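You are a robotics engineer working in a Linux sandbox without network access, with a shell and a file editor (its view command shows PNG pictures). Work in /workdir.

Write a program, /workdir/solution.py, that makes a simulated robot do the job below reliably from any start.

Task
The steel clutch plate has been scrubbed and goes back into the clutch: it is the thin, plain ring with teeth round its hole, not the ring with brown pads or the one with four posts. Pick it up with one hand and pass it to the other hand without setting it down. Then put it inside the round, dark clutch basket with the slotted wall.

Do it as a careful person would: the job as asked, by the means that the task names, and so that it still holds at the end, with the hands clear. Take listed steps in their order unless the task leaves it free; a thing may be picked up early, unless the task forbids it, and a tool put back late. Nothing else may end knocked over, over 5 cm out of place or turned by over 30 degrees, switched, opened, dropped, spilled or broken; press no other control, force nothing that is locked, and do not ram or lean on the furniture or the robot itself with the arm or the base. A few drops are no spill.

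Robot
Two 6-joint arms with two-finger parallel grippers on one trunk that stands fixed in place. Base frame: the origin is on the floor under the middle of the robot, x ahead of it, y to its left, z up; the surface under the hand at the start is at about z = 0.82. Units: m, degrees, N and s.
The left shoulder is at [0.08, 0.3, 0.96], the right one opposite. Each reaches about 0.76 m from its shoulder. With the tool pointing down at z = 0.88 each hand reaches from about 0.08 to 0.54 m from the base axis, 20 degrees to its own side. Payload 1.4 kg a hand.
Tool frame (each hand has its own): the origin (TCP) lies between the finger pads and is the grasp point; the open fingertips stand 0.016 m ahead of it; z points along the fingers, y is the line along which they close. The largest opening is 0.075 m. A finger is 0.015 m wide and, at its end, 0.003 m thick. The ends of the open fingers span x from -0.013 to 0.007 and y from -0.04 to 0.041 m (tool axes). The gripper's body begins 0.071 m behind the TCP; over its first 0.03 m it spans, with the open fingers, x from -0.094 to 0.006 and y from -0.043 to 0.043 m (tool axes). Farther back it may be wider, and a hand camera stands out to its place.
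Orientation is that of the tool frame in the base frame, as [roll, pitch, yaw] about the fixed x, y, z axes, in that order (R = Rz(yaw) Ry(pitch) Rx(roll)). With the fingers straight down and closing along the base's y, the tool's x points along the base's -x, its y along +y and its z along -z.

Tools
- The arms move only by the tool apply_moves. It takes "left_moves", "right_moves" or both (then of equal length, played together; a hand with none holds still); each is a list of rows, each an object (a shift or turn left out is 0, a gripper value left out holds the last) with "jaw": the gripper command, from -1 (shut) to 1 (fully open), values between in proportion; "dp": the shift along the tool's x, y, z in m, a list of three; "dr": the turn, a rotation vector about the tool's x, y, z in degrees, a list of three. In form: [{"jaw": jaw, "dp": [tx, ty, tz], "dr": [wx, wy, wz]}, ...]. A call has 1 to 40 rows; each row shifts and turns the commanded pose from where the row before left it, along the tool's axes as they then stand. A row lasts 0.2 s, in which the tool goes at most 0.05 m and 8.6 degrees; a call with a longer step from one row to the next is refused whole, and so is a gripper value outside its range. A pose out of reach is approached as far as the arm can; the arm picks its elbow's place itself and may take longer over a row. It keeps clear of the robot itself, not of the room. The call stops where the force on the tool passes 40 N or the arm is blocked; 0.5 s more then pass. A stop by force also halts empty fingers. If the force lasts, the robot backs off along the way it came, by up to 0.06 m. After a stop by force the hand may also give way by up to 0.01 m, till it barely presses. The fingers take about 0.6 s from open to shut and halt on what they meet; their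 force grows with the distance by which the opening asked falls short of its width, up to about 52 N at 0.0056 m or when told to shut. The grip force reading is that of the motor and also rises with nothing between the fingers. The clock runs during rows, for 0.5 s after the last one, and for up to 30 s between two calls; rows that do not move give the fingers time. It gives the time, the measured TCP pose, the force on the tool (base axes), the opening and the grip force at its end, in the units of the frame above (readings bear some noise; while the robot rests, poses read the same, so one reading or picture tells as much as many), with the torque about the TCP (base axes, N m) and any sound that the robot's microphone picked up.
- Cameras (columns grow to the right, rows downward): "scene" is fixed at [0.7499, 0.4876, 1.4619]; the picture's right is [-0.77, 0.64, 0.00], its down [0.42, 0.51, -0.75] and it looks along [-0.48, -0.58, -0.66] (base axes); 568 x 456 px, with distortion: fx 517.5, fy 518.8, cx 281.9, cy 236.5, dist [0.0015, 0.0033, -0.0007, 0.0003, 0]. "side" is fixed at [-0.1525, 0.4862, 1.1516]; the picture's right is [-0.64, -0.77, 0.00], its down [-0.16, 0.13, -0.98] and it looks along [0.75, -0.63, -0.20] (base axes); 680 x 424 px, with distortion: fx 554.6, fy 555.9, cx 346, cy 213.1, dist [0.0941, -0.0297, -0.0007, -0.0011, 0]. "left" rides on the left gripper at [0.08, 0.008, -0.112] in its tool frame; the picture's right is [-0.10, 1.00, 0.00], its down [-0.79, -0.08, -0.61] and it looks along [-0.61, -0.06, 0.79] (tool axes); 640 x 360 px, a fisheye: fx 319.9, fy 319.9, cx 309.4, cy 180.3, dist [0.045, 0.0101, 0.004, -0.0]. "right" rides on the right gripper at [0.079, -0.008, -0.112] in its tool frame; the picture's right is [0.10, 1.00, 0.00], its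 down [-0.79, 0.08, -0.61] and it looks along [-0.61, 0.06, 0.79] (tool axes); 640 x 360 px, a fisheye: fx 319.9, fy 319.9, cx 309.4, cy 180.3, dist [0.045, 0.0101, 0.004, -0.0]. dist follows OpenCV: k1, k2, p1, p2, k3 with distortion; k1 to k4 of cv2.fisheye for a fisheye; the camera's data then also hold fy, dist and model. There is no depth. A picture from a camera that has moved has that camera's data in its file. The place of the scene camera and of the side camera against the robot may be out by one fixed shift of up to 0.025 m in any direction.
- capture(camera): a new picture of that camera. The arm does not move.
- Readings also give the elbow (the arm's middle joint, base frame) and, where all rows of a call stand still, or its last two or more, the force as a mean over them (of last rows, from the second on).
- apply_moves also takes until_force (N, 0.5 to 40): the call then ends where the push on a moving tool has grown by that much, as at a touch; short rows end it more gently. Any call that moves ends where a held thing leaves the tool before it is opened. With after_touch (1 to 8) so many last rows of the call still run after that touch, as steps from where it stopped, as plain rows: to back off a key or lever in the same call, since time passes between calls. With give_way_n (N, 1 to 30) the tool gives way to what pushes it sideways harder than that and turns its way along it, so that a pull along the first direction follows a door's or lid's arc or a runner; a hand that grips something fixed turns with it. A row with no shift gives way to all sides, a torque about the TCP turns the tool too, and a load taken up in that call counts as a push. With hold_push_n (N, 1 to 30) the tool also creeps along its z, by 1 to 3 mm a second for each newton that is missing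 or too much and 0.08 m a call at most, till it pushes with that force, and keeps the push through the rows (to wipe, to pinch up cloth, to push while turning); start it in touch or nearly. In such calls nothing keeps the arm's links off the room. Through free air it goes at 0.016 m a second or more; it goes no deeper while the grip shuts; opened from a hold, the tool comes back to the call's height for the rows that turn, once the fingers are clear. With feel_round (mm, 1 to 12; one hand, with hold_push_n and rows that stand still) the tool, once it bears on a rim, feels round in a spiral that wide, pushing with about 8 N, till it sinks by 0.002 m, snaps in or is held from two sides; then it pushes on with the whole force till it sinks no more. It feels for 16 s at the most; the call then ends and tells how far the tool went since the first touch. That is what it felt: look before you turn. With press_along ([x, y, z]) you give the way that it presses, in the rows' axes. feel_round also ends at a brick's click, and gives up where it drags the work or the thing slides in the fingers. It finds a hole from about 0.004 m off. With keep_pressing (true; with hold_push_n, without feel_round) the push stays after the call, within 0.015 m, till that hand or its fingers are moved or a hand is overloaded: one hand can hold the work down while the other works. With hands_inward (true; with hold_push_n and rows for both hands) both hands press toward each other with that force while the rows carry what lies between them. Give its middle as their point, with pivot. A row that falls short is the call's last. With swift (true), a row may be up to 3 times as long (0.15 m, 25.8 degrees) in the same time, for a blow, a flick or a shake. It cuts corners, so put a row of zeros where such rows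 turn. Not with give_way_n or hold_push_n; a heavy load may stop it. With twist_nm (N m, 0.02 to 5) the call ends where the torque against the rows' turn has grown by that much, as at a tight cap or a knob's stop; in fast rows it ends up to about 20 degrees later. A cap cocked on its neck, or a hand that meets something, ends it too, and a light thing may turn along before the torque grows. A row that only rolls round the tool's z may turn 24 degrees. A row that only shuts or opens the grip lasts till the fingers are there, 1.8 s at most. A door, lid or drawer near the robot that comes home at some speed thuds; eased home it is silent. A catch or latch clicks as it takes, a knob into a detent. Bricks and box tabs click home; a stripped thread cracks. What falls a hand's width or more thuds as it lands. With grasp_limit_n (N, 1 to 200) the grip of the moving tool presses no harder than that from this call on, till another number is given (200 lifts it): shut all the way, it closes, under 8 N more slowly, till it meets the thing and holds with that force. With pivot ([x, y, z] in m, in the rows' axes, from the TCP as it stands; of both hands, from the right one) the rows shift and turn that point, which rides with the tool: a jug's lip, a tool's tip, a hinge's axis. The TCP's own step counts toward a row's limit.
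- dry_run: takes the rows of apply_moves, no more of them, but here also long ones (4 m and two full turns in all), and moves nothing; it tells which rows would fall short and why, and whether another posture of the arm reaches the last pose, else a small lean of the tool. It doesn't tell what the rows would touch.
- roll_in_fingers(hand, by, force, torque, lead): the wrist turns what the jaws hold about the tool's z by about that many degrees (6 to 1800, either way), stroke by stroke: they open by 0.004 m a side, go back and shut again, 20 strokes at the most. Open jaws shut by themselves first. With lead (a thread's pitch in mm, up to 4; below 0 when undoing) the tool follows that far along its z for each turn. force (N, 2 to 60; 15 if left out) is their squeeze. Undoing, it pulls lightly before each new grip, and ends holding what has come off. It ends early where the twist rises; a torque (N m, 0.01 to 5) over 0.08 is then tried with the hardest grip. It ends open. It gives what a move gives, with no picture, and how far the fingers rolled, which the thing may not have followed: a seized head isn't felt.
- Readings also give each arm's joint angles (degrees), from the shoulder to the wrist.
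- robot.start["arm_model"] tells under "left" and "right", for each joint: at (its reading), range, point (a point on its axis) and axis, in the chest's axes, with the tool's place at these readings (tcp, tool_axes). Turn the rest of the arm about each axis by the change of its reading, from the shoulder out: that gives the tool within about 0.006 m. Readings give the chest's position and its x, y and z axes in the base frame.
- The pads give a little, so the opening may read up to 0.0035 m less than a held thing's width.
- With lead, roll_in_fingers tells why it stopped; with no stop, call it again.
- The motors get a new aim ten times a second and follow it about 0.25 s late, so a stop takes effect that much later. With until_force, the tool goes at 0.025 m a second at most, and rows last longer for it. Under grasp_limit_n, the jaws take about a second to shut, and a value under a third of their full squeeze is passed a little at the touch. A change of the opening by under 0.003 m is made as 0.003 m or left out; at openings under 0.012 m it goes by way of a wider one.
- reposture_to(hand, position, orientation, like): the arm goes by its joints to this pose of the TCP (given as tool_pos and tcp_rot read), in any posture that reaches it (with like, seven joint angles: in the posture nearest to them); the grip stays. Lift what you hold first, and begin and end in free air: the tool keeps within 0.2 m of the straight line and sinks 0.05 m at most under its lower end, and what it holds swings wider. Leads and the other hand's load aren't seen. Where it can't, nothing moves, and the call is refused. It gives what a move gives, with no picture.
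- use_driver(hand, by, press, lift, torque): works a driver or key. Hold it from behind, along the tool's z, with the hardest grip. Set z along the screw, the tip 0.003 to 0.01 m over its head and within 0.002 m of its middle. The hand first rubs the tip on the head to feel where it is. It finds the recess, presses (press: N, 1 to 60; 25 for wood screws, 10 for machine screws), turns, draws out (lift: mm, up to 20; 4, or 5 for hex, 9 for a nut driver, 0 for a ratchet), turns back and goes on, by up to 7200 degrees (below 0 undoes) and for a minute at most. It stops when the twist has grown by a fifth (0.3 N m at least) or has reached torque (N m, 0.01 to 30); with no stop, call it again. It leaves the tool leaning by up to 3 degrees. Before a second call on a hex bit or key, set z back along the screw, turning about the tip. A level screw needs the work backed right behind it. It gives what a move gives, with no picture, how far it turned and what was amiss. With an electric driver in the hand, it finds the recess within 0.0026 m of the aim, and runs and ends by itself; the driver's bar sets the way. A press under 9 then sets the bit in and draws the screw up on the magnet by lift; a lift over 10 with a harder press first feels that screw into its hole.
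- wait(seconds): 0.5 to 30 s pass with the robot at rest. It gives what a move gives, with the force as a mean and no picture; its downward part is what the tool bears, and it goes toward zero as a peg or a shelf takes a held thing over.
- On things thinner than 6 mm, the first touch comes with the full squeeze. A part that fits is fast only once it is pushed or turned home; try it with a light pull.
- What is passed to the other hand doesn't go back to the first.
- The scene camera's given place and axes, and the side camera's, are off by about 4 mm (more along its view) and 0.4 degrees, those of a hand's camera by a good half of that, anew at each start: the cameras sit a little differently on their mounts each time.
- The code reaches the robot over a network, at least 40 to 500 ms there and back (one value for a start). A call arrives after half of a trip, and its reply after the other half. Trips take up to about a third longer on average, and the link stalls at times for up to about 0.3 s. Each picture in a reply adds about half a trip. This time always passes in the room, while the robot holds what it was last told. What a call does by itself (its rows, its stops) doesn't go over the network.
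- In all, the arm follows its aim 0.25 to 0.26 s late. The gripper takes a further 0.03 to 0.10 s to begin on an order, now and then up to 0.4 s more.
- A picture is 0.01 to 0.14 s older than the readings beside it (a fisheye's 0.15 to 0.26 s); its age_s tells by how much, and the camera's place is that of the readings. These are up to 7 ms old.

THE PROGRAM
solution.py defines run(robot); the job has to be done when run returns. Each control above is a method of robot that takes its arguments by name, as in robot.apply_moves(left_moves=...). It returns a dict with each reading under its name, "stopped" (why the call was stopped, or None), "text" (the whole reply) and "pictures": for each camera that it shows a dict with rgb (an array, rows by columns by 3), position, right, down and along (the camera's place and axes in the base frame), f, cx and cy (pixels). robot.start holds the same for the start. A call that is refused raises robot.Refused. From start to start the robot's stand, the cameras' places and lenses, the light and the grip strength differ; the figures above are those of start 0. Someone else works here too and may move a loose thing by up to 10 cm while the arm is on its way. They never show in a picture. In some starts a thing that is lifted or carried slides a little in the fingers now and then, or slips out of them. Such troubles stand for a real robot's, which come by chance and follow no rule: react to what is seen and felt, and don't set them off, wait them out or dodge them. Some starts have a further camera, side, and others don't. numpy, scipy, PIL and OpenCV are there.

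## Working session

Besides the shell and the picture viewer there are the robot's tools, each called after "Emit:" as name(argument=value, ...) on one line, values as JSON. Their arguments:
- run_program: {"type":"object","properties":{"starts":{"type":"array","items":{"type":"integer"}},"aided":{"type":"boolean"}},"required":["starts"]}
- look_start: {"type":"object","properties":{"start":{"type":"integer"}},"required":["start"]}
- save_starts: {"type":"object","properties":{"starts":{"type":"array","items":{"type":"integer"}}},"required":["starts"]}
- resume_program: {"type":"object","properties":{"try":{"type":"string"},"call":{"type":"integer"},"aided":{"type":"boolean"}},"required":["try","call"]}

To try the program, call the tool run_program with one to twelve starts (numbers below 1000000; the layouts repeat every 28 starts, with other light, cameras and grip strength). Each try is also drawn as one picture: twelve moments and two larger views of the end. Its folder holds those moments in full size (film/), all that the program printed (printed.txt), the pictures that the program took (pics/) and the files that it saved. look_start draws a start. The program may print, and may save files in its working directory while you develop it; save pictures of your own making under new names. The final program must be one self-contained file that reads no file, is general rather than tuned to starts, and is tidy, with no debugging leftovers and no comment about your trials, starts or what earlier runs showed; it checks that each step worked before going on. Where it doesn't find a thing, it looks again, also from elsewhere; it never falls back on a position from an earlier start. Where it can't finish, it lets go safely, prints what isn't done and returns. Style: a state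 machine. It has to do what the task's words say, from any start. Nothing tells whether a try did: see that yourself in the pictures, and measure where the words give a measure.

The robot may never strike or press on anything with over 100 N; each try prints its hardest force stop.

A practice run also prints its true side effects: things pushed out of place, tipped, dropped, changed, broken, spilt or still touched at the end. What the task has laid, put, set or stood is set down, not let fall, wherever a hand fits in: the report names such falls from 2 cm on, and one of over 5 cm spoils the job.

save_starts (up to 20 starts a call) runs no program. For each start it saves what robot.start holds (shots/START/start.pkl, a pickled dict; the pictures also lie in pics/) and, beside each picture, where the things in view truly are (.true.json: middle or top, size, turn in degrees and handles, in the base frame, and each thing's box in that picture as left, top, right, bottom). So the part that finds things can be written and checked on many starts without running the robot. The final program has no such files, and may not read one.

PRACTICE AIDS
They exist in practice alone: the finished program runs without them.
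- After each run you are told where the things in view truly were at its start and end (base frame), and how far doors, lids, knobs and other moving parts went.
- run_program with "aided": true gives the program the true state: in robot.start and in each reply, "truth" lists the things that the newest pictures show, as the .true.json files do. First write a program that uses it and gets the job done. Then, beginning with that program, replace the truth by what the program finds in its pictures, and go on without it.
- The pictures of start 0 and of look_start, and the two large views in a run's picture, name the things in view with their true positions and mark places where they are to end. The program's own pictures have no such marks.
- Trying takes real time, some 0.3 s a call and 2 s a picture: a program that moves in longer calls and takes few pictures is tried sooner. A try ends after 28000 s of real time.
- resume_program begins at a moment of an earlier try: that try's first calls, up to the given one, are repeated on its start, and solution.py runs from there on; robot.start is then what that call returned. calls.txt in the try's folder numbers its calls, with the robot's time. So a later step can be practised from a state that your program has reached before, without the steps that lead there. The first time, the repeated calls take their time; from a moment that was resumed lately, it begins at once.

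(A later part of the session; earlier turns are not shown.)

```bash
cd /workdir; cat dev/shapes.py
```

```text
from vis import *


# ---------------------------------------------------------------- the things

class Plate:
    """The steel plate: a flat ring with teeth round its hole. Origin in its middle, z its axis."""
    RADIUS, TOOTH_TIP, TOOTH_ROOT, TEETH, THICKNESS = 0.054, 0.0242, 0.0275, 21, 0.002
    WALL_MIDDLE = (RADIUS + TOOTH_TIP) / 2
    RINGS = [(0.0, [(RADIUS, 1.0), (0.026, 0.5)])]
    SPINS = (0,)

    @classmethod
    def edges(cls, eye):
        points, tangents = circle(cls.RADIUS, 0.0, np.arange(0, 360, 2.5))
        facing = ((eye - points)[:, :2] * points[:, :2]).sum(1) > 0
        points[:, 2] = np.sign(eye[2]) * np.where(facing, -0.5, 0.5) * cls.THICKNESS
        return points, tangents

    @classmethod
    def outline(cls, pose):
        return pose(circle(cls.RADIUS, 0.0, np.arange(0, 360, 10))[0])

    @classmethod
    def covers(cls, pose, points, eye):
        """Which of the points the plate at this pose hides from the eye."""
        points, eye = pose.inv()(points), pose.inv()(eye)
        share = points[:, 2] / (points[:, 2] - eye[2] + 1e-12)
        radius = np.linalg.norm((points + share[:, None] * (eye - points))[:, :2], axis=1)
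        return (share > 0) & (radius < cls.RADIUS + 0.0015) & (radius > cls.TOOTH_TIP - 0.0015)

    @classmethod
    def teeth(cls, view, pose):
        """How evenly (0 to 1) the colour round the hole swings at the pitch of the teeth."""
        per_tooth = 8
        degrees = np.arange(cls.TEETH * per_tooth) * 360 / (cls.TEETH * per_tooth)
        uv = view.project(pose(circle((cls.TOOTH_TIP + cls.TOOTH_ROOT) / 2, 0.0, degrees)[0]))
        colour = sample(view.colour, uv)
        swing = colour - uniform_filter1d(colour, per_tooth, axis=0, mode="wrap")
        wave = np.exp(1j * np.radians(degrees) * cls.TEETH)[:, None]
        span = 2 * per_tooth
        tuned = uniform_filter1d(swing * wave, span, axis=0, mode="wrap")
        power = uniform_filter1d((swing ** 2).sum(1), span, mode="wrap")
        shown = uniform_filter1d(view.shows(uv).astype(float), span, mode="wrap") > 0.99
        if shown.mean() < 0.2:
            return 0.0
        return float(np.abs((2 * (tuned ** 2).sum(1) / (power + view.grain ** 2))[shown].mean()))

    @classmethod
    def clutter(cls, view, pose):
        """The share of the hole that shows edges; the hub has a boss there."""
        points = np.concatenate([circle(r, 0.0, np.arange(0, 360, 12))[0] for r in (0.006, 0.011, 0.016)])
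        uv = view.project(pose(points))
        steep = np.hypot(sample(view.slope_u, uv), sample(view.slope_v, uv)).max(1)
        return float(((steep > 4 * view.grain) & view.shows(uv)).mean())


class Basket:
    """The clutch basket: a toothed base with a slotted wall. Origin under its middle, a slot on x."""
    INNER, OUTER, BORE = 0.0567, 0.0624, 0.0112
    FLOOR, BOSS, HEIGHT, SLOTS, SLOT_ANGLE = 0.0055, 0.008, 0.040, 8, 13.5
    RINGS = [(FLOOR, [(BORE, 0.7), (0.064, 0.6)]), (HEIGHT, [(0.060, 1.0)])]
    SPINS = (0, 11, 22, 34)

    @classmethod
    def edges(cls, eye):
        pitch = 360 / cls.SLOTS
        slots = np.arange(cls.SLOTS)[:, None] * pitch
        walls = (slots + np.linspace(cls.SLOT_ANGLE / 2 + 2, pitch - cls.SLOT_ANGLE / 2 - 2, 9)).ravel()
        sides = (slots + np.array([-0.5, 0.5]) * cls.SLOT_ANGLE).ravel()
        pieces = [circle(cls.INNER, cls.HEIGHT, walls), circle(cls.OUTER, cls.HEIGHT, walls),
                  circle(cls.INNER, cls.FLOOR, walls[::2]), circle(cls.BORE, cls.BOSS, np.arange(0, 360, 12))]
        for level in np.linspace(cls.FLOOR + 0.004, cls.HEIGHT - 0.003, 6):
            for radius in (cls.INNER, cls.OUTER):
                pieces.append((circle(radius, level, sides)[0], np.tile(UP, (len(sides), 1))))
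        points, tangents = joined(pieces)
        seen = ~cls.behind_wall(points, eye)
        return points[seen], tangents[seen]

    @classmethod
    def behind_wall(cls, points, eye):
        way = points[:, None] + unit(eye - points)[:, None] * np.arange(0.001, 0.1, 0.0015)[:, None]
        radius = np.hypot(way[..., 0], way[..., 1])
        pitch = 360 / cls.SLOTS
        bearing = np.degrees(np.arctan2(way[..., 1], way[..., 0]))
        from_slot = np.abs((bearing + pitch / 2) % pitch - pitch / 2)
        return ((radius > cls.INNER + 0.0002) & (radius < cls.OUTER - 0.0002)
                & (way[..., 2] < cls.HEIGHT) & (from_slot > cls.SLOT_ANGLE / 2 + 0.2)).any(1)


class Box:
    """The carton under the plate. Origin in the middle of its top, x across its narrow side."""
    HALF = np.array([0.020, 0.065, 0.055])

    @classmethod
    def edges(cls, eye):
        middle = -UP * cls.HALF[2]
        pieces = []
        for run in range(3):
            a, b = (run + 1) % 3, (run + 2) % 3
            steps = np.arange(-cls.HALF[run] + 0.002, cls.HALF[run] - 0.001, 0.004)
            for side_a, side_b in ((-1, -1), (-1, 1), (1, -1), (1, 1)):
                if side_a * (eye - middle)[a] > cls.HALF[a] or side_b * (eye - middle)[b] > cls.HALF[b]:
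                    points = np.zeros((len(steps), 3))
                    points[:, run], points[:, a], points[:, b] = steps, side_a * cls.HALF[a], side_b * cls.HALF[b]
                    pieces.append((points + middle, np.tile(np.eye(3)[run], (len(steps), 1))))
        return joined(pieces)


FINGER = np.array([(0.006, -0.001, 0.015), (0.006, 0.003, 0.015), (-0.004, -0.001, 0.015),
                   (0.006, 0.022, -0.052), (0.006, 0.025, -0.065), (0.006, -0.001, -0.065),
                   (-0.075, -0.001, -0.062), (-0.075, 0.025, -0.065)])
RAIL = np.array([(x, y, z) for x in (-0.03, 0.006) for y in (-0.046, 0.046) for z in (-0.060, -0.100)])


def hide_gripper(view, tool, opening, margin=3):
    for side in (-1, 1):
        view.hide(tool((FINGER + (0, opening / 2, 0)) * (1, side, 1)), margin)
    view.hide(tool(RAIL), margin)


# ---------------------------------------------------------------- finding them

def find_plate(view, guess, half, heights, lean, count=4, cell=0.002, bare_hole=True):
    """The plate's pose near a guess, or None."""
    best, best_merit = None, 0.0
    for start in [guess] + ring_candidates(view, Plate, guess, half, heights, count, cell):
        pose = fit_edges(view, Plate, start, lean)
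        support, shown = edge_support(view, Plate, pose)
        teeth = Plate.teeth(view, pose)
        clutter = Plate.clutter(view, pose) if bare_hole else 0.0
        merit = support + teeth - clutter
        if shown > 0.4 and support > 0.45 and merit > max(0.65, best_merit):
            best, best_merit = pose, merit
    return best


def find_basket(view, guess, half, heights, lean, count=3):
    """The basket's pose near a guess, or None."""
    starts = [guess]
    for start in ring_candidates(view, Basket, guess, half, heights, count, 0.002):
        starts += [start @ Pose(R=turn(UP, spin)) for spin in Basket.SPINS]
    return best_fit(view, Basket, starts, lean, 0.55, 0.5)


def find_box(view, plate, lean):
    """The pose of the carton under the plate, or None."""
    view.screen = plate
    top = plate.shifted(-plate.z * Plate.THICKNESS / 2)
    starts = [top @ Pose(R=turn(UP, spin)) @ Pose((across, along, 0))
              for spin in range(0, 180, 5) for across in (-0.01, 0, 0.01) for along in (-0.015, 0, 0.015)]
    starts.sort(key=lambda pose: -edge_support(view, Box, pose, 4.0)[0])
    return best_fit(view, Box, starts[:8], lean, 0.55, 0.3)


def best_fit(view, shape, starts, lean, least_support, least_shown):
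    best = None
    for start in starts:
        pose = fit_edges(view, shape, start, lean)
        support, shown = edge_support(view, shape, pose)
        if support > least_support and shown > least_shown:
            best, least_support = pose, support
    return best


def around(pose, spread):
    """A pose and its neighbours at this distance."""
    return [pose] + [pose.shifted(side * spread * axis) for axis in np.eye(3) for side in (-1, 1)]
```

```bash
cd /workdir; cat dev/rig.py
```

```text
from shapes import *


# ---------------------------------------------------------------- the robot

TABLE = 0.82
CLUTTER_TOP = TABLE + 0.065
FULL_OPENING = 0.075
FINGER_AHEAD = 0.016
GRIPPER_HULL = np.array([(0.0, y, FINGER_AHEAD) for y in (-0.04, 0.04)]
                        + [(x, y, z) for x in (-0.09, -0.04, 0.006) for y in (-0.06, 0.0, 0.06) for z in (-0.06, -0.10)]
                        + [(-0.044 + x, y, z) for x, y in ((0.05, 0), (-0.05, 0), (0, 0.05), (0, -0.05))
                           for z in (-0.15, -0.22)]
                        + [(0.095, y, -0.112) for y in (-0.025, 0.025)])


class Setback(Exception):
    """A step did not work; the state machine decides how to go on."""


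class PlateLost(Setback):
    """The plate has left the fingers."""


class Arm:
    """One arm's kinematics, and what is known of its command and its errors."""
    PLAY = np.array([0.25, 0.6, 0.45, 0.35, 0.25, 0.3])

    def __init__(self, name, start):
        self.name = name
        model = start["arm_model"][name]
        self.moving = [i for i, axis in enumerate(model["axis"]) if np.any(axis)]
        chest = Pose(start["chest position"], np.array(start["chest axes"]).T)
        self.rest = np.array(model["at"])[self.moving]
        self.low, self.high = np.array(model["range"])[self.moving].T
        self.axes = unit(np.array(model["axis"])[self.moving] @ chest.R.T)
        self.points = chest(np.array(model["point"])[self.moving])
        self.rest_tool = chest @ Pose(model["tcp"], np.array(model["tool_axes"]).T)
        self.shoulder = self.points[0]
        self.skew = np.eye(3)
        self.held = None
        self.update(start)
        self.forget_command()

    def update(self, reply):
        self.read = Pose(reply[self.name + "_tool_pos"],
                         Rotation.from_euler("xyz", reply[self.name + "_tcp_rot"], degrees=True).as_matrix())
        self.opening = reply[self.name + "_width"]
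        self.force = np.array(reply[self.name + "_contact_force"])
        self.joints, _ = self.solve(self.tool, np.array(reply[self.name + "_joint angles"])[self.moving])

    def forget_command(self):
        self.command = self.joints.copy()
        self.sense = np.zeros(6)

    @property
    def tool(self):
        """The tool's pose, put right for the skew that the hand's camera has shown."""
        return Pose(self.read.p, self.skew @ self.read.R)

    def forward(self, joints):
        """The tool's pose as it would be read at these joint angles, and its Jacobian."""
        turns = Rotation.from_rotvec(self.axes * np.radians(joints - self.rest)[:, None]).as_matrix()
        link, points, axes = Pose(), [], []
        for point, axis, R in zip(self.points, self.axes, turns):
            points.append(link(point))
            axes.append(link.R @ axis)
            link = link @ Pose(point - R @ point, R)
        tool, axes = link @ self.rest_tool, np.array(axes)
        return tool, np.vstack([np.cross(axes, tool.p - np.array(points)).T, 0.2 * axes.T])

    def pose_at(self, joints):
        tool, _ = self.forward(joints)
        return Pose(tool.p, self.skew @ tool.R)

    def solve(self, pose, seed):
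        """The joint angles for a pose, and how many degrees they keep from their ends."""
        joints = np.array(seed, float)
        for _ in range(40):
            tool, J = self.forward(joints)
            miss = np.r_[pose.p - tool.p, 0.2 * rotvec(self.skew.T @ pose.R @ tool.R.T)]
            if np.linalg.norm(miss) < 2e-5:
                return joints, min((joints - self.low).min(), (self.high - joints).min(), joints[2] - 22)
            step = np.degrees(np.linalg.solve(J.T @ J + 1e-6 * np.eye(6), J.T @ miss))
            joints += step * min(1.0, 20 / np.abs(step).max())
        return joints, -90.0

    def posture(self, pose):
        """Like solve, from a handful of usual postures."""
        seeds = [np.array([10, 30, elbow, wrist, swing, roll])
                 for elbow, wrist, swing in ((80, 50, 90), (130, -55, 40)) for roll in (0, -80, 80)]
        best = self.solve(pose, self.joints)
        for seed in seeds:
            if best[1] < 0:
                best = max(best, self.solve(pose, seed), key=lambda solved: solved[1])
        return best

    def line(self, joints, goal, pace):
        """Joint angles along the straight way to a pose, or None where it leaves the arm's reach."""
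        first = self.pose_at(joints)
        path = []
        for share in eased(*first.gap(goal), pace):
            joints, margin = self.solve(first.toward(goal, share), joints)
            if margin < 0.3:
                return None
            path.append(joints)
        return path

    def swing(self, joints, goal_joints, pace):
        """Joint angles along the way on which all joints turn evenly."""
        marks = [self.pose_at(joints + (goal_joints - joints) * share) for share in np.linspace(0, 1, 7)]
        length, degrees = 6 * np.max([a.gap(b) for a, b in zip(marks, marks[1:])], axis=0)
        return [joints + (goal_joints - joints) * share for share in eased(length, degrees, pace)]

    def rows(self, path):
        """Rows for a path, each joint led by the play that friction leaves in it."""
        lead = np.clip(self.command - self.joints, -self.PLAY - 1.5, self.PLAY + 1.5)
        last, before = self.joints.copy(), self.forward(self.command)[0]
        rows = []
        for joints in path:
            going = np.abs(joints - last) > 0.04
            sense = np.where(going, np.sign(joints - last), self.sense)
            lead += (sense - self.sense) * self.PLAY
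            last, self.sense = np.where(going, joints, last), sense
            self.command = np.clip(joints + lead, self.low + 0.2, self.high - 0.2)
            after = self.forward(self.command)[0]
            step = before.inv() @ after
            parts = int(max(np.divide(Pose().gap(step), (0.048, 8.4)))) + 1
            for k in range(parts):
                part = Pose().toward(step, k / parts).inv() @ Pose().toward(step, (k + 1) / parts)
                rows.append({"dp": part.p.tolist(), "dr": np.degrees(rotvec(part.R)).tolist()})
            before = after
        return rows

    def hull(self, tool):
        if self.held is None:
            return tool(GRIPPER_HULL)
        return np.vstack([tool(GRIPPER_HULL), Plate.outline(tool @ self.held)])


def eased(length, degrees, pace):
    """Shares of a way, one a row, that start and end gently; pace is in m a row."""
    count = int(1.5 * max(length / pace, degrees / (200 * pace))) + 1
    t = np.arange(1, count + 1) / count
    return t * t * (3 - 2 * t)


class Rig:
    """Both arms and the cameras."""
    BRISK, STEADY, GENTLE = 0.035, 0.022, 0.008

    def __init__(self, robot):
        self.robot = robot
        self.left, self.right = Arm("left", robot.start), Arm("right", robot.start)
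        self.box = None

    def play(self, arm, rows, **options):
        for first in range(0, len(rows), 40):
            try:
                reply = self.robot.apply_moves(**{arm.name + "_moves": rows[first:first + 40]}, **options)
            except self.robot.Refused as refusal:
                arm.forget_command()
                raise Setback(f"the {arm.name} arm refused a move: {refusal}")
            self.left.update(reply)
            self.right.update(reply)
            if reply["stopped"] or "out of reach" in reply["text"]:
                arm.forget_command()
                raise Setback(f"the {arm.name} arm stopped short: {reply['stopped'] or 'out of reach'}")

    def set_opening(self, arm, opening, rows=1):
        self.play(arm, [{"jaw": 2 * opening / FULL_OPENING - 1}] * rows)

    def go_straight(self, arm, goal, pace=STEADY):
        path = arm.line(arm.joints, goal, pace)
        if path is None:
            raise Setback(f"the {arm.name} arm cannot reach its next pose")
        self.play(arm, arm.rows(path))

    def go_exactly(self, arm, goal, pace=GENTLE, within=0.001):
        for _ in range(4):
            self.go_straight(arm, goal, pace)
            distance, degrees = arm.tool.gap(goal)
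            if distance < within and degrees < 1.0:
                break

    def headroom(self, arm, tool):
        """How far the gripper and its load stay above what stands on the table."""
        points = arm.hull(tool)
        tops = np.full(len(points), CLUTTER_TOP)
        if self.box is None:
            tops[:] = TABLE + 0.13
        else:
            near = (np.abs(self.box.inv()(points)[:, :2]) < np.array([Plate.RADIUS, Box.HALF[1]]) + 0.035).all(1)
            tops[near] = max(CLUTTER_TOP, self.box.p[2] + 0.015)
        return (points[:, 2] - tops).min()

    def travel(self, arm, goal):
        """Goes to a pose over the things on the table, rising first and sinking last as needed."""
        pace = self.BRISK if arm.held is None else self.STEADY
        best = None
        lifts = (0.0, 0.03, 0.06, 0.09, 0.13)
        for rise, fall in sorted(((a, b) for a in lifts for b in lifts), key=sum):
            over_start, over_goal = arm.tool.shifted(UP * rise), goal.shifted(UP * fall)
            if best and min(self.headroom(arm, over_start), self.headroom(arm, over_goal)) <= best[0]:
                continue
            up = arm.line(arm.joints, over_start, pace) if rise else [arm.joints]
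            joints, margin = arm.posture(over_goal)
            down = (arm.line(joints, goal, pace) if fall else []) if margin > 0.3 else None
            if up is None or down is None:
                continue
            across = arm.swing(up[-1], joints, pace)
            room = min(self.headroom(arm, arm.pose_at(q)) for q in [up[-1]] + across)
            if best is None or room > best[0]:
                best = (room, up + across + down)
            if room >= 0:
                break
        if best is None or best[0] < -0.02:
            raise Setback(f"the {arm.name} arm has no free way to its next pose")
        self.play(arm, arm.rows(best[1]))

    def picture(self, camera):
        return self.robot.capture(camera=camera)["pictures"][camera]

    def hand_view(self, arm):
        """A new picture from a hand, with both grippers left out of it."""
        self.play(arm, [{"dp": [0, 0, 0]}])
        picture = dict(self.picture(arm.name))
        picture["position"] = arm.read.p + arm.skew @ (picture["position"] - arm.read.p)
        for key in ("right", "down", "along"):
            picture[key] = arm.skew @ picture[key]
        view = View(picture)
        hide_gripper(view, arm.tool, arm.opening)
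        return view

    def level(self, arm, pose):
        """Learns the hand's skew from a thing that stands level; gives the thing's pose put right."""
        fix = Rotation.from_rotvec(np.cross(pose.z, UP)).as_matrix()
        if np.degrees(np.linalg.norm(rotvec(fix @ arm.skew))) > 11:
            return pose
        arm.skew = fix @ arm.skew
        return Pose(arm.read.p + fix @ (pose.p - arm.read.p), fix @ pose.R)
```

```bash
cd /workdir; cat dev/job.py; cat dev/devhook.py; cat dev/build.py; cat dev/exp_hyst.py; cat dev/show.py; cat dev/dbg.py
```

```text
from rig import *


# ---------------------------------------------------------------- poses of the job

def tipped(bearing, degrees):
    """Straight up, tipped toward a bearing."""
    return UP * np.cos(np.radians(degrees)) + heading(bearing) * np.sin(np.radians(degrees))


def bearing_of(v):
    return np.degrees(np.arctan2(v[1], v[0]))


def viewpoint(arm, point, distance=0.13, aside=0.0):
    """A tool pose from which the hand's camera sees a point clear of the fingers."""
    bearing = bearing_of(point - arm.shoulder)
    for pitch in (10, 18, 26, 34, 42, 50):
        R = axes_from(-tipped(bearing + 180, pitch), heading(bearing + 90))
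        pose = Pose(point - R @ (0.08 - 0.37 * (distance + 0.112), aside, distance), R)
        if arm.posture(pose)[1] > 5:
            return pose
    raise Setback(f"the {arm.name} hand cannot look at {np.round(point, 2)}")


def wall_grip(plate, outward, depth):
    """The tool pose with one finger in the hole and one outside, the tips this far through."""
    R = axes_from(-plate.z, -outward)
    return Pose(plate.p - R @ (0.0, Plate.WALL_MIDDLE, FINGER_AHEAD - depth), R)


def in_hand(arm, plate):
    """The plate's pose in the tool's frame, for a grip on its wall."""
    local = arm.tool.inv() @ plate
    return Pose(local.p, axes_from(local.z, local.p))


def in_basket(basket, bearing, tilt, height, gap):
    """The plate tilted in the basket: its held side at a bearing, its low edge over the floor by
    height and off the wall by gap."""
    R = axes_from(tipped(bearing + 180, tilt), -heading(bearing))
    low_edge = basket.p - heading(bearing) * (Basket.INNER - gap) + UP * (Basket.FLOOR + height)
    return Pose(low_edge - R[:, 1] * Plate.RADIUS + R[:, 2] * Plate.THICKNESS / 2, R)


def pinch_grips(plate, box):
    """Tool poses that take the plate's overhang by its faces, the most level first."""
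    for pitch in (0, 2, 4, 6, 8, 11):
        for skew in (0, -15, 15, -30, 30, -40, 40, -46, -52):
            for side in (box.x, -box.x):
                R = axes_from(tipped(bearing_of(-side) + skew, 90 + pitch), -UP)
                beyond = max(0.0, np.dot(box.p - plate.p, side))
                tip = plate.p + side * (0.032 + beyond) + UP * (0.001 + 0.06 * np.sin(np.radians(pitch)))
                yield Pose(tip - R[:, 2] * FINGER_AHEAD, R)


# ---------------------------------------------------------------- the job

class Job:
    """The state machine: each state is a method that returns the next one."""

    def __init__(self, robot):
        self.rig = Rig(robot)
        self.giver, self.taker = self.rig.left, self.rig.right

    def find(self):
        rig = self.rig
        view = View(rig.picture("scene"))
        self.plate = find_plate(view, Pose((0.55, 0.05, TABLE)), (0.3, 0.5), np.arange(-0.02, 0.16, 0.025), 0.4, 8)
        self.basket = find_basket(view, Pose((0.5, 0.0, TABLE)), (0.25, 0.45), (-0.02, 0, 0.02), 0.4)
        self.plate = self.plate or Pose((0.54, 0.22, 0.931))
        self.basket = self.basket or Pose((0.5, -0.13, TABLE))
        arm = self.giver
        rig.travel(arm, viewpoint(arm, self.plate.p))
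        view = rig.hand_view(arm)
        plate = find_plate(view, self.plate, (0.1, 0.1), (-0.04, -0.02, 0, 0.02, 0.04), 6)
        box = find_box(view, plate, 2)
        on_box = box.inv() @ plate
        rig.box = rig.level(arm, box)
        self.plate = rig.box @ on_box
        arm = self.taker
        rig.travel(arm, viewpoint(arm, self.basket.p + UP * 0.02))
        basket = find_basket(rig.hand_view(arm), self.basket, (0.1, 0.1), (-0.02, 0, 0.02), 6)
        self.basket = rig.level(arm, basket)
        return self.pinch

    def plan_pinch(self):
        arm = self.giver
        for grip in pinch_grips(self.plate, self.rig.box):
            joints, margin = arm.solve(grip, (-10, 35, 135, -75, 40, 90))
            if margin > 2 and arm.solve(grip.shifted(UP * 0.012 - grip.z * 0.035), joints)[1] > 2:
                return grip
        raise Setback("the plate's overhang is out of reach")

    def follow_box(self):
        rig, arm = self.rig, self.giver
        view = rig.hand_view(arm)
        view.screen = self.plate
        on_box = rig.box.inv() @ self.plate
        box = best_fit(view, Box, around(rig.box, 0.008), 5, 0.5, 0.25)
        if box is None:
            raise Setback("the carton is not where it was")
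        plate = best_fit(view, Plate, [box @ on_box], 0.3, 0.4, 0.3)
        if plate is None:
            raise Setback("the plate is not where it was")
        on_box = box.inv() @ plate
        rig.box = rig.level(arm, box)
        self.plate = rig.box @ on_box

    def pinch(self):
        rig, arm = self.rig, self.giver
        grip = self.plan_pinch()
        rig.travel(arm, grip.shifted(UP * 0.085 - grip.z * 0.05))
        self.follow_box()
        grip = self.plan_pinch()
        rig.go_straight(arm, grip.shifted(UP * 0.03 - grip.z * 0.05))
        self.follow_box()
        grip = self.plan_pinch()
        rig.go_straight(arm, grip.shifted(UP * 0.012 - grip.z * 0.035), rig.GENTLE)
        rig.go_exactly(arm, grip)
        rig.hand_view(arm)
        rig.set_opening(arm, 0.0, 4)
        local = arm.tool.inv()(self.plate.p)
        arm.held = Pose(local * (1, 0, 1), axes_from((0, -1, 0), (0, 0, 1)))
        rig.go_straight(arm, arm.tool.shifted(UP * 0.05), rig.GENTLE)
        rig.hand_view(arm)
        return self.offer

    def offer(self):
        rig, arm = self.rig, self.giver
        normal = tipped(-135, 30)
        plate = Pose((0.42, 0.02, 0.97), axes_from(normal, heading(-60)))
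        rig.travel(arm, plate @ arm.held.inv())
        self.plate = arm.tool @ arm.held
        self.outward = heading(-70)
        return self.take

    def take(self):
        rig, arm = self.rig, self.taker
        depth = 0.011
        rig.set_opening(arm, 0.054)
        rig.travel(arm, wall_grip(self.plate, self.outward, depth).shifted(self.plate.z * 0.075))
        self.plate = find_plate(rig.hand_view(arm), self.plate, (0.04, 0.04), (-0.03, -0.015, 0, 0.015, 0.03), 10, bare_hole=False)
        for standoff in (0.03, 0.0, 0.0):
            rig.go_exactly(arm, wall_grip(self.plate, self.outward, depth).shifted(self.plate.z * standoff))
            self.plate = best_fit(rig.hand_view(arm), Plate, around(self.plate, 0.004), 4, 0.45, 0.35)
        rig.set_opening(arm, 0.0, 4)
        self.plate = best_fit(rig.hand_view(arm), Plate, around(self.plate, 0.004), 4, 0.45, 0.35)
        arm.held = in_hand(arm, self.plate)
        giver = self.giver
        rig.set_opening(giver, 0.03, 2)
        giver.held = None
        rig.go_straight(giver, giver.tool.shifted(-giver.tool.z * 0.06))
        self.check_held()
        rig.travel(giver, viewpoint(giver, np.array([0.45, 0.25, 0.93])))
        return self.aim

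    def check_held(self):
        arm = self.taker
        view = self.rig.hand_view(arm)
        plate = best_fit(view, Plate, around(arm.tool @ arm.held, 0.003), 4, 0.45, 0.35)
        if plate is None:
            raise PlateLost("the plate is not in the hand")
        arm.held = in_hand(arm, plate)
        view.screen = plate
        return view

    def aim(self):
        rig, arm = self.rig, self.taker
        rig.travel(arm, viewpoint(arm, self.basket.p + UP * 0.02, 0.11, -0.09))
        view = self.check_held()
        self.basket = rig.level(arm, find_basket(view, self.basket, (0.1, 0.1), (-0.02, 0, 0.02), 5))
        return self.lower

    def lower(self):
        rig, arm = self.rig, self.taker
        bearing = (bearing_of(self.basket.x) + 22.5) % 45 - 22.5
        rig.travel(arm, in_basket(self.basket, bearing, 22, 0.065, 0.006) @ arm.held.inv())
        for tilt, height, gap in ((22, 0.045, 0.006), (22, 0.022, 0.005), (18, 0.008, 0.002), (14, 0.0, 0.0015)):
            view = self.check_held()
            basket = best_fit(view, Basket, around(self.basket, 0.004), 2, 0.45, 0.15)
            if basket is not None:
                self.basket = rig.level(arm, basket)
            rig.go_exactly(arm, in_basket(self.basket, bearing, tilt, height, gap) @ arm.held.inv())
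        best_fit(self.check_held(), Basket, around(self.basket, 0.004), 2, 0.45, 0.15)
        rig.set_opening(arm, arm.opening + 0.007, 3)
        arm.held = None
        rig.hand_view(arm)
        rig.go_straight(arm, arm.tool.shifted(-arm.tool.z * 0.06), rig.GENTLE)
        rig.travel(arm, viewpoint(arm, self.basket.p + UP * 0.02, 0.1))
        rig.hand_view(arm)
        return None

    def run(self):
        state = self.find
        while state:
            state = state()


def run(robot):
    Job(robot).run()


# ================= DEV HOOKS
import pickle, time, traceback
np.set_printoptions(precision=4, suppress=True, linewidth=170)
LOG = {'views': [], 'moves': [], 'fits': []}
def _wrap(name):
    f = globals()[name]
    def g(view, *a, **k):
        r = f(view, *a, **k)
        shape = {'find_plate': Plate, 'find_box': Box}.get(name) or a[0]
        i = getattr(view, 'idx', -1)
        LOG['fits'].append((i, name, shape.__name__, None if r is None else (r.p, r.R), None if view.screen is None else (view.screen.p, view.screen.R),
                            [(x.p, x.R) if isinstance(x, Pose) else [(y.p, y.R) for y in x] if isinstance(x, list) else getattr(x, '__name__', x) for x in a], k))
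        if r is None: print(f'  v{i} {shape.__name__} NONE')
        else:
            arm = getattr(view, 'arm', None); ex = ''
            if shape is Plate: ex = f'teeth {Plate.teeth(view, r):.2f} clut {Plate.clutter(view, r):.2f}'
            if shape is Plate and arm is not None:
                l = arm.tool.inv() @ r; ex += f' intool {(l.p*1000).round(1)} n {l.z.round(2)}'
            if shape is Basket and view.screen is not None:
                l = r.inv() @ view.screen; ex = f'plate-in-basket {((view.screen.p-r.p)*1000).round(1)} tilt {angle_between(l.z, UP):.1f}'
            print(f'  v{i} {shape.__name__} {(r.p*1000).round(1)} lean {angle_between(r.z, UP):.1f} sup {np.round(edge_support(view, shape, r), 2)} {ex}')
        return r
    globals()[name] = g
for _n in ('find_plate', 'best_fit'): _wrap(_n)
_vinit = View.__init__
def _vi(self, picture):
    _vinit(self, picture); self.idx = len(LOG['views']); LOG['views'].append({'pic': picture})
View.__init__ = _vi
_hv = Rig.hand_view
def _hv2(self, arm, *a, **k):
    v = _hv(self, arm, *a, **k); v.arm = arm
    LOG['views'][v.idx].update(hand=arm.name, tool=(arm.tool.p, arm.tool.R), opening=arm.opening, skew=arm.skew, joints=arm.joints, free=v.free > .5)
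    return v
Rig.hand_view = _hv2
class _Spy:
    def __init__(s, r): s.r = r; s.n = 0; s.start = r.start; s.Refused = r.Refused
    def capture(s, **k): s.n += 1; return s.r.capture(**k)
    def wait(s, **k): s.n += 1; return s.r.wait(**k)
    def apply_moves(s, **k):
        s.n += 1; r = s.r.apply_moves(**k); s.last = r
        if r['stopped'] or 'out of reach' in r['text']: print('  STOP', r['stopped'], [l for l in r['text'].split('\n') if 'reach' in l])
        extra = [l for l in r['text'].split('\n') if not l.startswith(('left_', 'right_', 'time_s', 'chest', 'left joints', 'right joints'))]
        if extra: print('  TEXT', extra)
        return r
_play = Rig.play
def _play2(self, arm, rows, **o):
    q0, s0 = arm.joints.copy(), arm.sense.copy()
    try: return _play(self, arm, rows, **o)
    finally:
        r = getattr(self.robot, 'last', None)
        if r is not None and not (len(rows) == 1 and rows[0] == {'dp': [0, 0, 0]}):
            LOG['moves'].append((arm.name, q0, arm.joints.copy(), arm.command.copy(), arm.sense.copy(), r['time_s']))
            g = getattr(arm, 'goal', None); e = '' if g is None or 'jaw' in rows[0] else f'err {((arm.tool.p-g.p)*1000).round(1)} {arm.tool.gap(g)[1]:.1f}'
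            tr = ''
            print(f"#{self.robot.n} t{r['time_s']} {arm.name[0]} n{len(rows)} {(arm.tool.p*1000).round(0)} {e} F{arm.force.round(0)} w{arm.opening} g{r[arm.name+'_finger_force']}" + (' JAW' if 'jaw' in rows[0] else ''))
Rig.play = _play2
for _n in ('go_straight', 'travel'):
    def _mk(f):
        def g(self, arm, goal, *a, **k):
            arm.goal = goal; return f(self, arm, goal, *a, **k)
        return g
    setattr(Rig, _n, _mk(getattr(Rig, _n)))
import functools
for _n, _f in list(vars(Job).items()):
    if callable(_f) and _n in STATES:
        def _mk2(f, n):
            @functools.wraps(f)
            def g(self, *a, **k):
                print('==', n); return f(self, *a, **k)
            return g
        setattr(Job, _n, _mk2(_f, _n))
_run = run
def run(robot):
    import sys, io
    real = sys.stdout; buf = io.StringIO(); sys.stdout = buf
    try: _run(_Spy(robot))
    except Exception: traceback.print_exc(file=buf)
    finally:
        sys.stdout = real; open('trace.txt', 'w').write(buf.getvalue()); pickle.dump(LOG, open('log.pkl', 'wb'))
        L = buf.getvalue().split('\n')
        print(' '.join(l[3:] if l.startswith('==') else '[' + l.strip()[:150] + ']' for l in L if l and not l.startswith(('#', '  v'))))
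import sys,re
parts=[open(f'/workdir/dev/{n}.py').read() for n in ('vis','shapes','rig','job')]
s=parts[0].rstrip()+'\n'
for p in parts[1:]: s+='\n\n'+re.sub(r'^from \w+ import \*\n+','',p).rstrip()+'\n'
if 'final' not in sys.argv:
    job=parts[3]; st=set(re.findall(r'return self\.(\w+)\s*$',job,re.M))|set(re.findall(r'state = self\.(\w+)\s*$',job,re.M))|set(re.findall(r'return self\.(\w+) if',job))|set(re.findall(r' else self\.(\w+)\s*$',job,re.M))
    s+=f'\nSTATES={sorted(st)}\n'+open('/workdir/dev/devhook.py').read()
    for x in sys.argv[1:]: s+='\n'+open(x).read()
open('/workdir/solution.py','w').write(s)
def run(robot):
    rig=Rig(robot);out={}
    for arm,goal in ((rig.right,in_basket(Pose((.48,-.15,.82)),0,22,.09,.006)@Pose((0,.039,.005),axes_from((0,0,-1),(0,1,0))).inv()),(rig.left,Pose((.40,.26,1.03),axes_from(heading(-45),-UP)))):
        rig.travel(arm,goal);q=arm.command.copy();rec=[]
        arm.PLAY=np.zeros(6)
        for n,seq in ((2,[.25]*8+[-.25]*14+[.25]*10),(4,[-2,2,-1,1,-1.5,1.5,-3,3])):
          for d in seq:
            a=arm.forward(q)[0];q=q+d*np.array([1,1,1,1,1,1]);b=arm.forward(q)[0];st=Pose().toward(a.inv()@b,1/n)
            rows=[]
            for k in range(n):
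                st=a.toward(b,k/n).inv()@a.toward(b,(k+1)/n);rows.append({'dp':st.p.tolist(),'dr':np.degrees(rotvec(st.R)).tolist()})
            r=robot.apply_moves(**{arm.name+'_moves':rows});arm.update(r);rec.append((d,q.copy(),arm.joints.copy()))
        out[arm.name]=rec
    pickle.dump(out,open('h.pkl','wb'))
import sys,glob
sys.path.insert(0,'/workdir')
from dbg import *
import importlib.util,subprocess,re
src=''.join(re.sub(r'^from \w+ import \*\n+','',open(f'/workdir/dev/{n}.py').read())+'\n' for n in ('vis','shapes','rig','job'))
exec(src)
def load(run):
    return pickle.load(open(glob.glob(f'/workdir/runs/{int(run):03d}_*')[0]+'/log.pkl','rb'))
def getview(L,i):
    d=L['views'][i];v=View(d['pic'])
    if 'hand' in d: hide_gripper(v,Pose(*d['tool']),d['opening'])
    return v
def show(L,ids,cols=3,scale=1):
    ims=[]
    for i in ids:
        v=getview(L,i);items=[]
        for f in L['fits']:
            if f[0]==i:
                if f[4] is not None: v.screen=Pose(*f[4])
                if f[3] is not None: items.append((globals()[f[2]],Pose(*f[3]),{'Plate':(0,255,0),'Box':(255,255,0),'Basket':(0,255,255)}[f[2]]))
        im=draw(v,items,scale=scale,edge_points=edge_points,mask=False);cv2.putText(im,str(i),(5,25),0,.8,(0,0,255),2);ims.append(im)
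    sheet(ims,cols)
if __name__=='__main__':
    L=load(sys.argv[1]);ids=[int(x) for x in sys.argv[2].split(',')] if len(sys.argv)>2 and sys.argv[2]!='all' else [i for i,d in enumerate(L['views']) if 'hand' in d]
    show(L,ids,int(sys.argv[3]) if len(sys.argv)>3 else 3,float(sys.argv[4]) if len(sys.argv)>4 else 1)
import sys,pickle,json,glob,time
import numpy as np,cv2
np.set_printoptions(precision=4,suppress=True,linewidth=170)
def draw(view,items,scale=2,gamma=.7,mask=True,edge_points=None):
    im=(255*(view.data['rgb'][...,::-1]/255.)**gamma).astype('u1')
    if mask: im[view.free<.5]=im[view.free<.5]*np.array([1,.6,.6])
    im=cv2.resize(im,None,fx=scale,fy=scale,interpolation=cv2.INTER_CUBIC)
    for shape,pose,col in items:
        for u in edge_points(view,shape,pose)[1]: cv2.circle(im,tuple(np.round(((u+.5)*scale-.5)*8).astype(int).tolist()),6,col,-1,cv2.LINE_AA,3)
    return im
def sheet(ims,cols,path='/tmp/a.png'):
    h=max(i.shape[0] for i in ims);w=max(i.shape[1] for i in ims)
    ims=[cv2.copyMakeBorder(i,0,h-i.shape[0],0,w-i.shape[1],0) for i in ims]
    ims+=[np.zeros_like(ims[0])]*(-len(ims)%cols)
    cv2.imwrite(path,np.vstack([np.hstack(ims[i:i+cols]) for i in range(0,len(ims),cols)]))
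def truth(s):
    th={}
    for f in glob.glob(f'/workdir/shots/{s}/pics/*.true.json'):
        for t in json.load(open(f))['things']:
            if 'centre' in t: th[t['name']]=np.array(t['centre'])
    return th
def start(s): return pickle.load(open(f'/workdir/shots/{s}/start.pkl','rb'))
```

```bash
cd /workdir; cat runs/005_start0/trace.txt; ls runs/005_start0 runs/005_start0/film; cat runs/005_start0/printed.txt
```

```text
== find
  v0 Plate [499.9 200.  928.7] lean 0.1 sup [0.76 1.  ] teeth 0.47 clut 0.00
  v0 Basket [ 458.  -152.1  820. ] lean 0.1 sup [0.71 1.  ] 
#2 t3.8 l n10 [ 450.  209. 1049.] err [-2.1 -2.1 -0.8] 0.4 F[-8.  2. -5.] w0.075 g0.1
  v1 Plate [531.8 187.1 935.1] lean 3.2 sup [0.89 1.  ] teeth 0.70 clut 0.02 intool [-46.2  -3.3 134. ] n [-0.26 -0.03 -0.97]
  v1 Box [532.4 187.1 933.3] lean 4.0 sup [0.91 0.75] 
#5 t7.3 r n9 [ 426. -163.  966.] err [-1.5  0.2 -0.6] 0.5 F[ 2. -1.  1.] w0.075 g0.0
  v2 Basket [ 472.2 -156.8  809.4] lean 4.9 sup [0.76 0.99] 
== pinch
#8 t15.5 l n32 [ 449.  240. 1022.] err [1.2 3.  1.5] 0.8 F[ 4.  1. -2.] w0.075 g0.0
  v3 Box [517.6 203.4 937.6] lean 2.9 sup [0.79 0.8 ] 
  v3 Plate [519.4 201.  938. ] lean 3.0 sup [0.81 0.67] teeth 0.19 clut 0.08 intool [-24.7  81.1  79.6] n [ 0.04 -1.   -0.01]
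#11 t17.9 l n4 [436. 246. 971.] err [-1.  -0.8 -1.3] 0.2 F[ 1. -0.  3.] w0.075 g0.0
  v4 Box [515.3 200.5 935.2] lean 0.4 sup [0.86 0.65] 
  v4 Plate [517.5 198.6 935.9] lean 1.3 sup [0.79 1.  ] teeth 0.17 clut 0.77 intool [-27.2  31.9  91.1] n [ 0.   -1.   -0.01]
#14 t20.6 l n6 [454. 239. 949.] err [ 1.3 -0.1 -0.1] 0.3 F[-1.  0.  4.] w0.075 g0.0
#15 t22.6 l n7 [472. 211. 938.] err [-1.5 -0.2  0.5] 0.4 F[-4. -0.  3.] w0.075 g0.0
#16 t23.4 l n1 [474. 211. 937.] err [ 0.1 -0.7  0.1] 0.1 F[-3. -0.  2.] w0.075 g0.0
#19 t25.9 l n4 [476. 211. 935.]  F[-1.  0.  2.] w0.0014 g52.2 JAW
#20 t28.5 l n10 [474. 211. 982.] err [-1.7  0.2 -2.9] 1.2 F[-0. -1. -4.] w0.0014 g52.3
== offer
#23 t34.2 l n21 [381.  39. 960.] err [-0.4  0.7 -1.2] 0.9 F[-1. -1.  4.] w0.0014 g52.5
== take
#24 t35.1 r n1 [ 426. -162.  965.]  F[1. 0. 1.] w0.054 g0.0 JAW
#25 t37.3 r n8 [ 413.  -43. 1033.] err [ 4.3 -0.6  2.6] 0.7 F[-1. -2. -3.] w0.054 g0.0
  v7 Plate [426.5  17.3 947.5] lean 29.2 sup [0.77 0.89] teeth 0.20 clut 0.38 intool [ 10.7  31.4 100.1] n [-0.01  0.01 -1.  ]
#28 t41.4 r n13 [427. -29. 970.] err [-4.1  0.  -1.3] 0.6 F[ 0. -1.  1.] w0.054 g0.0
#29 t42.2 r n1 [432. -30. 970.] err [ 1.7 -1.2 -1.6] 0.3 F[-8. -4. -4.] w0.054 g0.0
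#30 t43.0 r n1 [430. -28. 972.] err [-1.   1.1  1.3] 0.1 F[-1. -1. -3.] w0.054 g0.0
#31 t43.8 r n1 [432. -30. 971.] err [ 1.  -0.2 -0.1] 0.3 F[3. 2. 0.] w0.054 g0.1
  v8 Plate [427.5  16.1 945.3] lean 31.9 sup [0.77 0.88] teeth 0.53 clut 0.16 intool [ 1.4 37.8 36.5] n [ 0.04 -0.03 -1.  ]
#34 t46.6 r n7 [443. -21. 941.] err [-0.  -0.7 -1. ] 0.4 F[-1.  2.  2.] w0.054 g0.0
#35 t47.4 r n1 [442. -18. 940.] err [-0.8  1.6 -2.3] 0.3 F[ 1. -1. -1.] w0.054 g0.0
#36 t48.1 r n1 [443. -21. 944.] err [ 0.4 -1.   2.6] 0.3 F[ 3.  2. -0.] w0.054 g0.0
#37 t48.9 r n1 [443. -18. 944.] err [-0.   2.   1.9] 0.6 F[-4. -3. -0.] w0.054 g0.1
  v9 Plate [426.8  17.9 943.4] lean 30.3 sup [0.77 0.85] teeth 0.61 clut 0.08 intool [ 1.8 38.8  7.4] n [-0.04 -0.01 -1.  ]
#40 t50.9 r n3 [442. -20. 938.] err [ 0.1 -2.1 -0.8] 0.4 F[-6. -3. -1.] w0.054 g0.2
#41 t51.7 r n1 [444. -16. 942.] err [1.8 2.2 3.2] 0.6 F[7. 5. 2.] w0.054 g0.0
#42 t52.5 r n1 [440. -22. 937.] err [-2.5 -3.6 -2.7] 0.9 F[-1.  1. -0.] w0.054 g0.0
#43 t53.2 r n1 [443. -16. 940.] err [0.7 2.3 0.4] 0.2 F[-9. -7. -3.] w0.054 g0.0
  v10 Plate [427.1  18.7 943.9] lean 30.3 sup [0.78 0.84] teeth 0.60 clut 0.04 intool [ 1.1 38.1  4.3] n [-0.01 -0.   -1.  ]
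#46 t55.7 r n4 [442. -14. 940.]  F[-1. -1.  1.] w0.0378 g52.3 JAW
  v11 Plate [427.5  17.9 943.6] lean 30.4 sup [0.76 0.76] teeth 0.62 clut 0.09 intool [ 1.  34.7  4.8] n [-0.    0.01 -1.  ]
#49 t57.7 l n2 [381.  38. 962.]  F[ 1. -1.  2.] w0.0304 g0.0 JAW
#50 t59.3 l n5 [349.  89. 974.] err [1.  0.6 5.2] 1.4 F[ 5. -2. -4.] w0.0304 g0.1
  v12 Plate [428.2  17.5 943.3] lean 30.4 sup [0.93 0.74] teeth 0.72 clut 0.14 intool [ 0.6 35.2  4.6] n [-0.    0.01 -1.  ]
#53 t65.4 l n23 [ 417.  254. 1056.] err [-1.  -0.5 -0.3] 0.6 F[-9.  1. -6.] w0.0304 g0.0
== aim
#54 t67.7 r n9 [436. -78. 941.] err [ 0.3 -2.6 -1.3] 0.4 F[-5. -3.  2.] w0.0377 g51.2
  v13 Plate [425.  -44.6 935.5] lean 11.1 sup [0.94 0.75] teeth 0.56 clut 0.01 intool [ 0.3 35.1  5.1] n [ 0.02  0.   -1.  ]
  v13 Basket [ 487.4 -160.2  816.5] lean 0.5 sup [0.7  0.98] plate-in-basket [-62.4 115.6 119. ] tilt 11.1
== lower
#57 t74.7 r n26 [ 515. -158.  920.] err [-1.6  1.7 -4.7] 0.7 F[ 2.  3. -0.] w0.0375 g50.4
  v14 Plate [ 482.9 -157.4  902.3] lean 21.7 sup [0.96 0.77] teeth 0.69 clut 0.39 intool [ 0.5 36.7  5.2] n [ 0.02  0.01 -1.  ]
  v14 Basket [ 484.  -156.   809.3] lean 0.4 sup [0.72 0.38] plate-in-basket [-1.2 -1.5 93. ] tilt 21.3
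#60 t77.0 r n4 [ 514. -156.  901.] err [ 0.1 -0.6  1.5] 0.5 F[2. 2. 1.] w0.0331 g51.7
#61 t77.8 r n1 [ 514. -155.  900.] err [-0.9  0.5  0.7] 0.3 F[-7. -6.  1.] w0.0331 g51.4
#62 t78.7 r n1 [ 517. -157.  900.] err [ 2.2 -0.9  0.7] 0.4 F[ 7.  3. -1.] w0.0331 g52.1
#63 t79.4 r n1 [ 509. -157.  896.] err [-4.9 -1.  -3.9] 1.1 F[-8. -5.  0.] w0.0331 g51.5
  v15 Plate [ 474.8 -151.9  876.5] lean 22.0 sup [0.96 0.76] teeth 0.66 clut 0.30 intool [-4.4 38.9  5.7] n [ 0.03  0.03 -1.  ]
  v15 Basket [ 482.3 -153.6  808.9] lean 0.2 sup [0.77 0.41] plate-in-basket [-7.5  1.7 67.7] tilt 22.2
#66 t82.4 r n7 [ 519. -152.  879.] err [3.6 1.4 2.8] 1.0 F[-0.  0.  1.] w0.0331 g51.6
#67 t83.2 r n1 [ 513. -157.  875.] err [-2.6 -3.1 -1.7] 1.0 F[-1. -1.  1.] w0.0331 g51.8
#68 t83.9 r n1 [ 516. -152.  875.] err [ 1.3  1.8 -1.2] 0.5 F[-2. -2. -1.] w0.0331 g52.1
#69 t84.8 r n1 [ 516. -155.  879.] err [ 0.3 -1.2  2.3] 0.4 F[6. 4. 1.] w0.0331 g52.2
  v16 Plate [ 481.3 -154.6  859.4] lean 22.0 sup [0.94 0.75] teeth 0.83 clut 0.37 intool [-4.5 38.8  5.9] n [ 0.03  0.02 -1.  ]
  v16 Basket [ 482.9 -155.5  808.8] lean 0.4 sup [0.77 0.53] plate-in-basket [-1.7  0.9 50.6] tilt 21.8
#72 t87.4 r n5 [ 516. -154.  863.] err [1.7 1.  6.2] 1.1 F[-5. -1.  1.] w0.033 g51.4
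#73 t88.3 r n2 [ 516. -154.  863.] err [1.6 1.1 6.3] 0.5 F[-6. -2.  2.] w0.033 g51.4
#74 t89.3 r n2 [ 517. -154.  863.] err [2.  0.9 5.8] 0.8 F[-6. -1.  4.] w0.033 g51.5
#75 t90.2 r n2 [ 516. -154.  862.] err [1.8 1.  5.5] 0.8 F[1. 2. 8.] w0.033 g51.4
  v17 Plate [ 481.  -154.   845.1] lean 18.9 sup [0.9  0.76] teeth 0.78 clut 0.30 intool [-4.6 38.8  5.9] n [ 0.02  0.02 -1.  ]
  v17 Basket [ 482.3 -155.3  809.4] lean 0.3 sup [0.82 0.61] plate-in-basket [-1.3  1.4 35.6] tilt 18.7
#78 t92.8 r n5 [ 519. -154.  863.] err [ 3.5  1.6 20. ] 2.1 F[-9.  0. 11.] w0.033 g50.9
#79 t94.2 r n4 [ 519. -154.  863.] err [ 3.5  1.3 19.5] 2.3 F[-7.  3. 14.] w0.033 g50.9
#80 t95.5 r n4 [ 520. -155.  863.] err [ 3.8  1.1 19.6] 2.2 F[-7.  1. 13.] w0.033 g51.0
#81 t96.9 r n4 [ 520. -155.  863.] err [ 4.   1.1 19.8] 2.2 F[-4.  4. 13.] w0.033 g51.6
  v18 Plate [ 483.4 -154.2  847.2] lean 16.1 sup [0.91 0.76] teeth 0.77 clut 0.27 intool [-4.4 39.   6. ] n [ 0.03  0.02 -1.  ]
  v18 Basket [ 484.2 -155.2  809.5] lean 0.4 sup [0.83 0.58] plate-in-basket [-0.8  0.9 37.7] tilt 16.4
#84 t99.1 r n3 [ 521. -155.  862.]  F[-8.  0. 13.] w0.0398 g0.0 JAW
#87 t102.9 r n12 [ 506. -160.  899.] err [  0.4  -6.3 -20.8] 2.3 F[ 2. -1. -2.] w0.04 g0.0
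#88 t107.3 r n19 [ 467. -159.  928.] err [-0.1  1.4 -0.5] 0.7 F[-4. -1. -0.] w0.04 g0.0
runs/005_start0:
calls.txt
film
film.png
log.pkl
pics
printed.txt
solution.py
trace.txt

runs/005_start0/film:
00_0s.png
01_7s.png
02_16s.png
03_26s.png
04_41s.png
05_47s.png
06_58s.png
07_65s.png
08_80s.png
09_91s.png
10_97s.png
11_108s.png
find pinch offer take aim lower
```

View /workdir/start0/pics/000_scene.png

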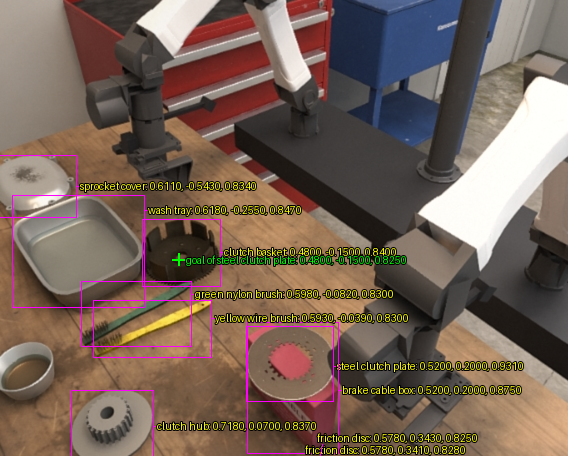

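```bash
cd /workdir; sed -i 's/rig=Rig(robot);out={}/robot=_Spy(robot);rig=Rig(robot);out={}/' dev/exp_hyst.py; cd dev; python3 build.py exp_hyst.py; cd ..; python3 - <<'E'
import cv2
a=[cv2.imread(f'/workdir/runs/005_start0/film/{n}') for n in ('09_91s.png','10_97s.png')]
print(a[0].shape)
import numpy as np
cv2.imwrite('/tmp/a.png',np.hstack(a))
E
```

```text
(400, 640, 3)
```

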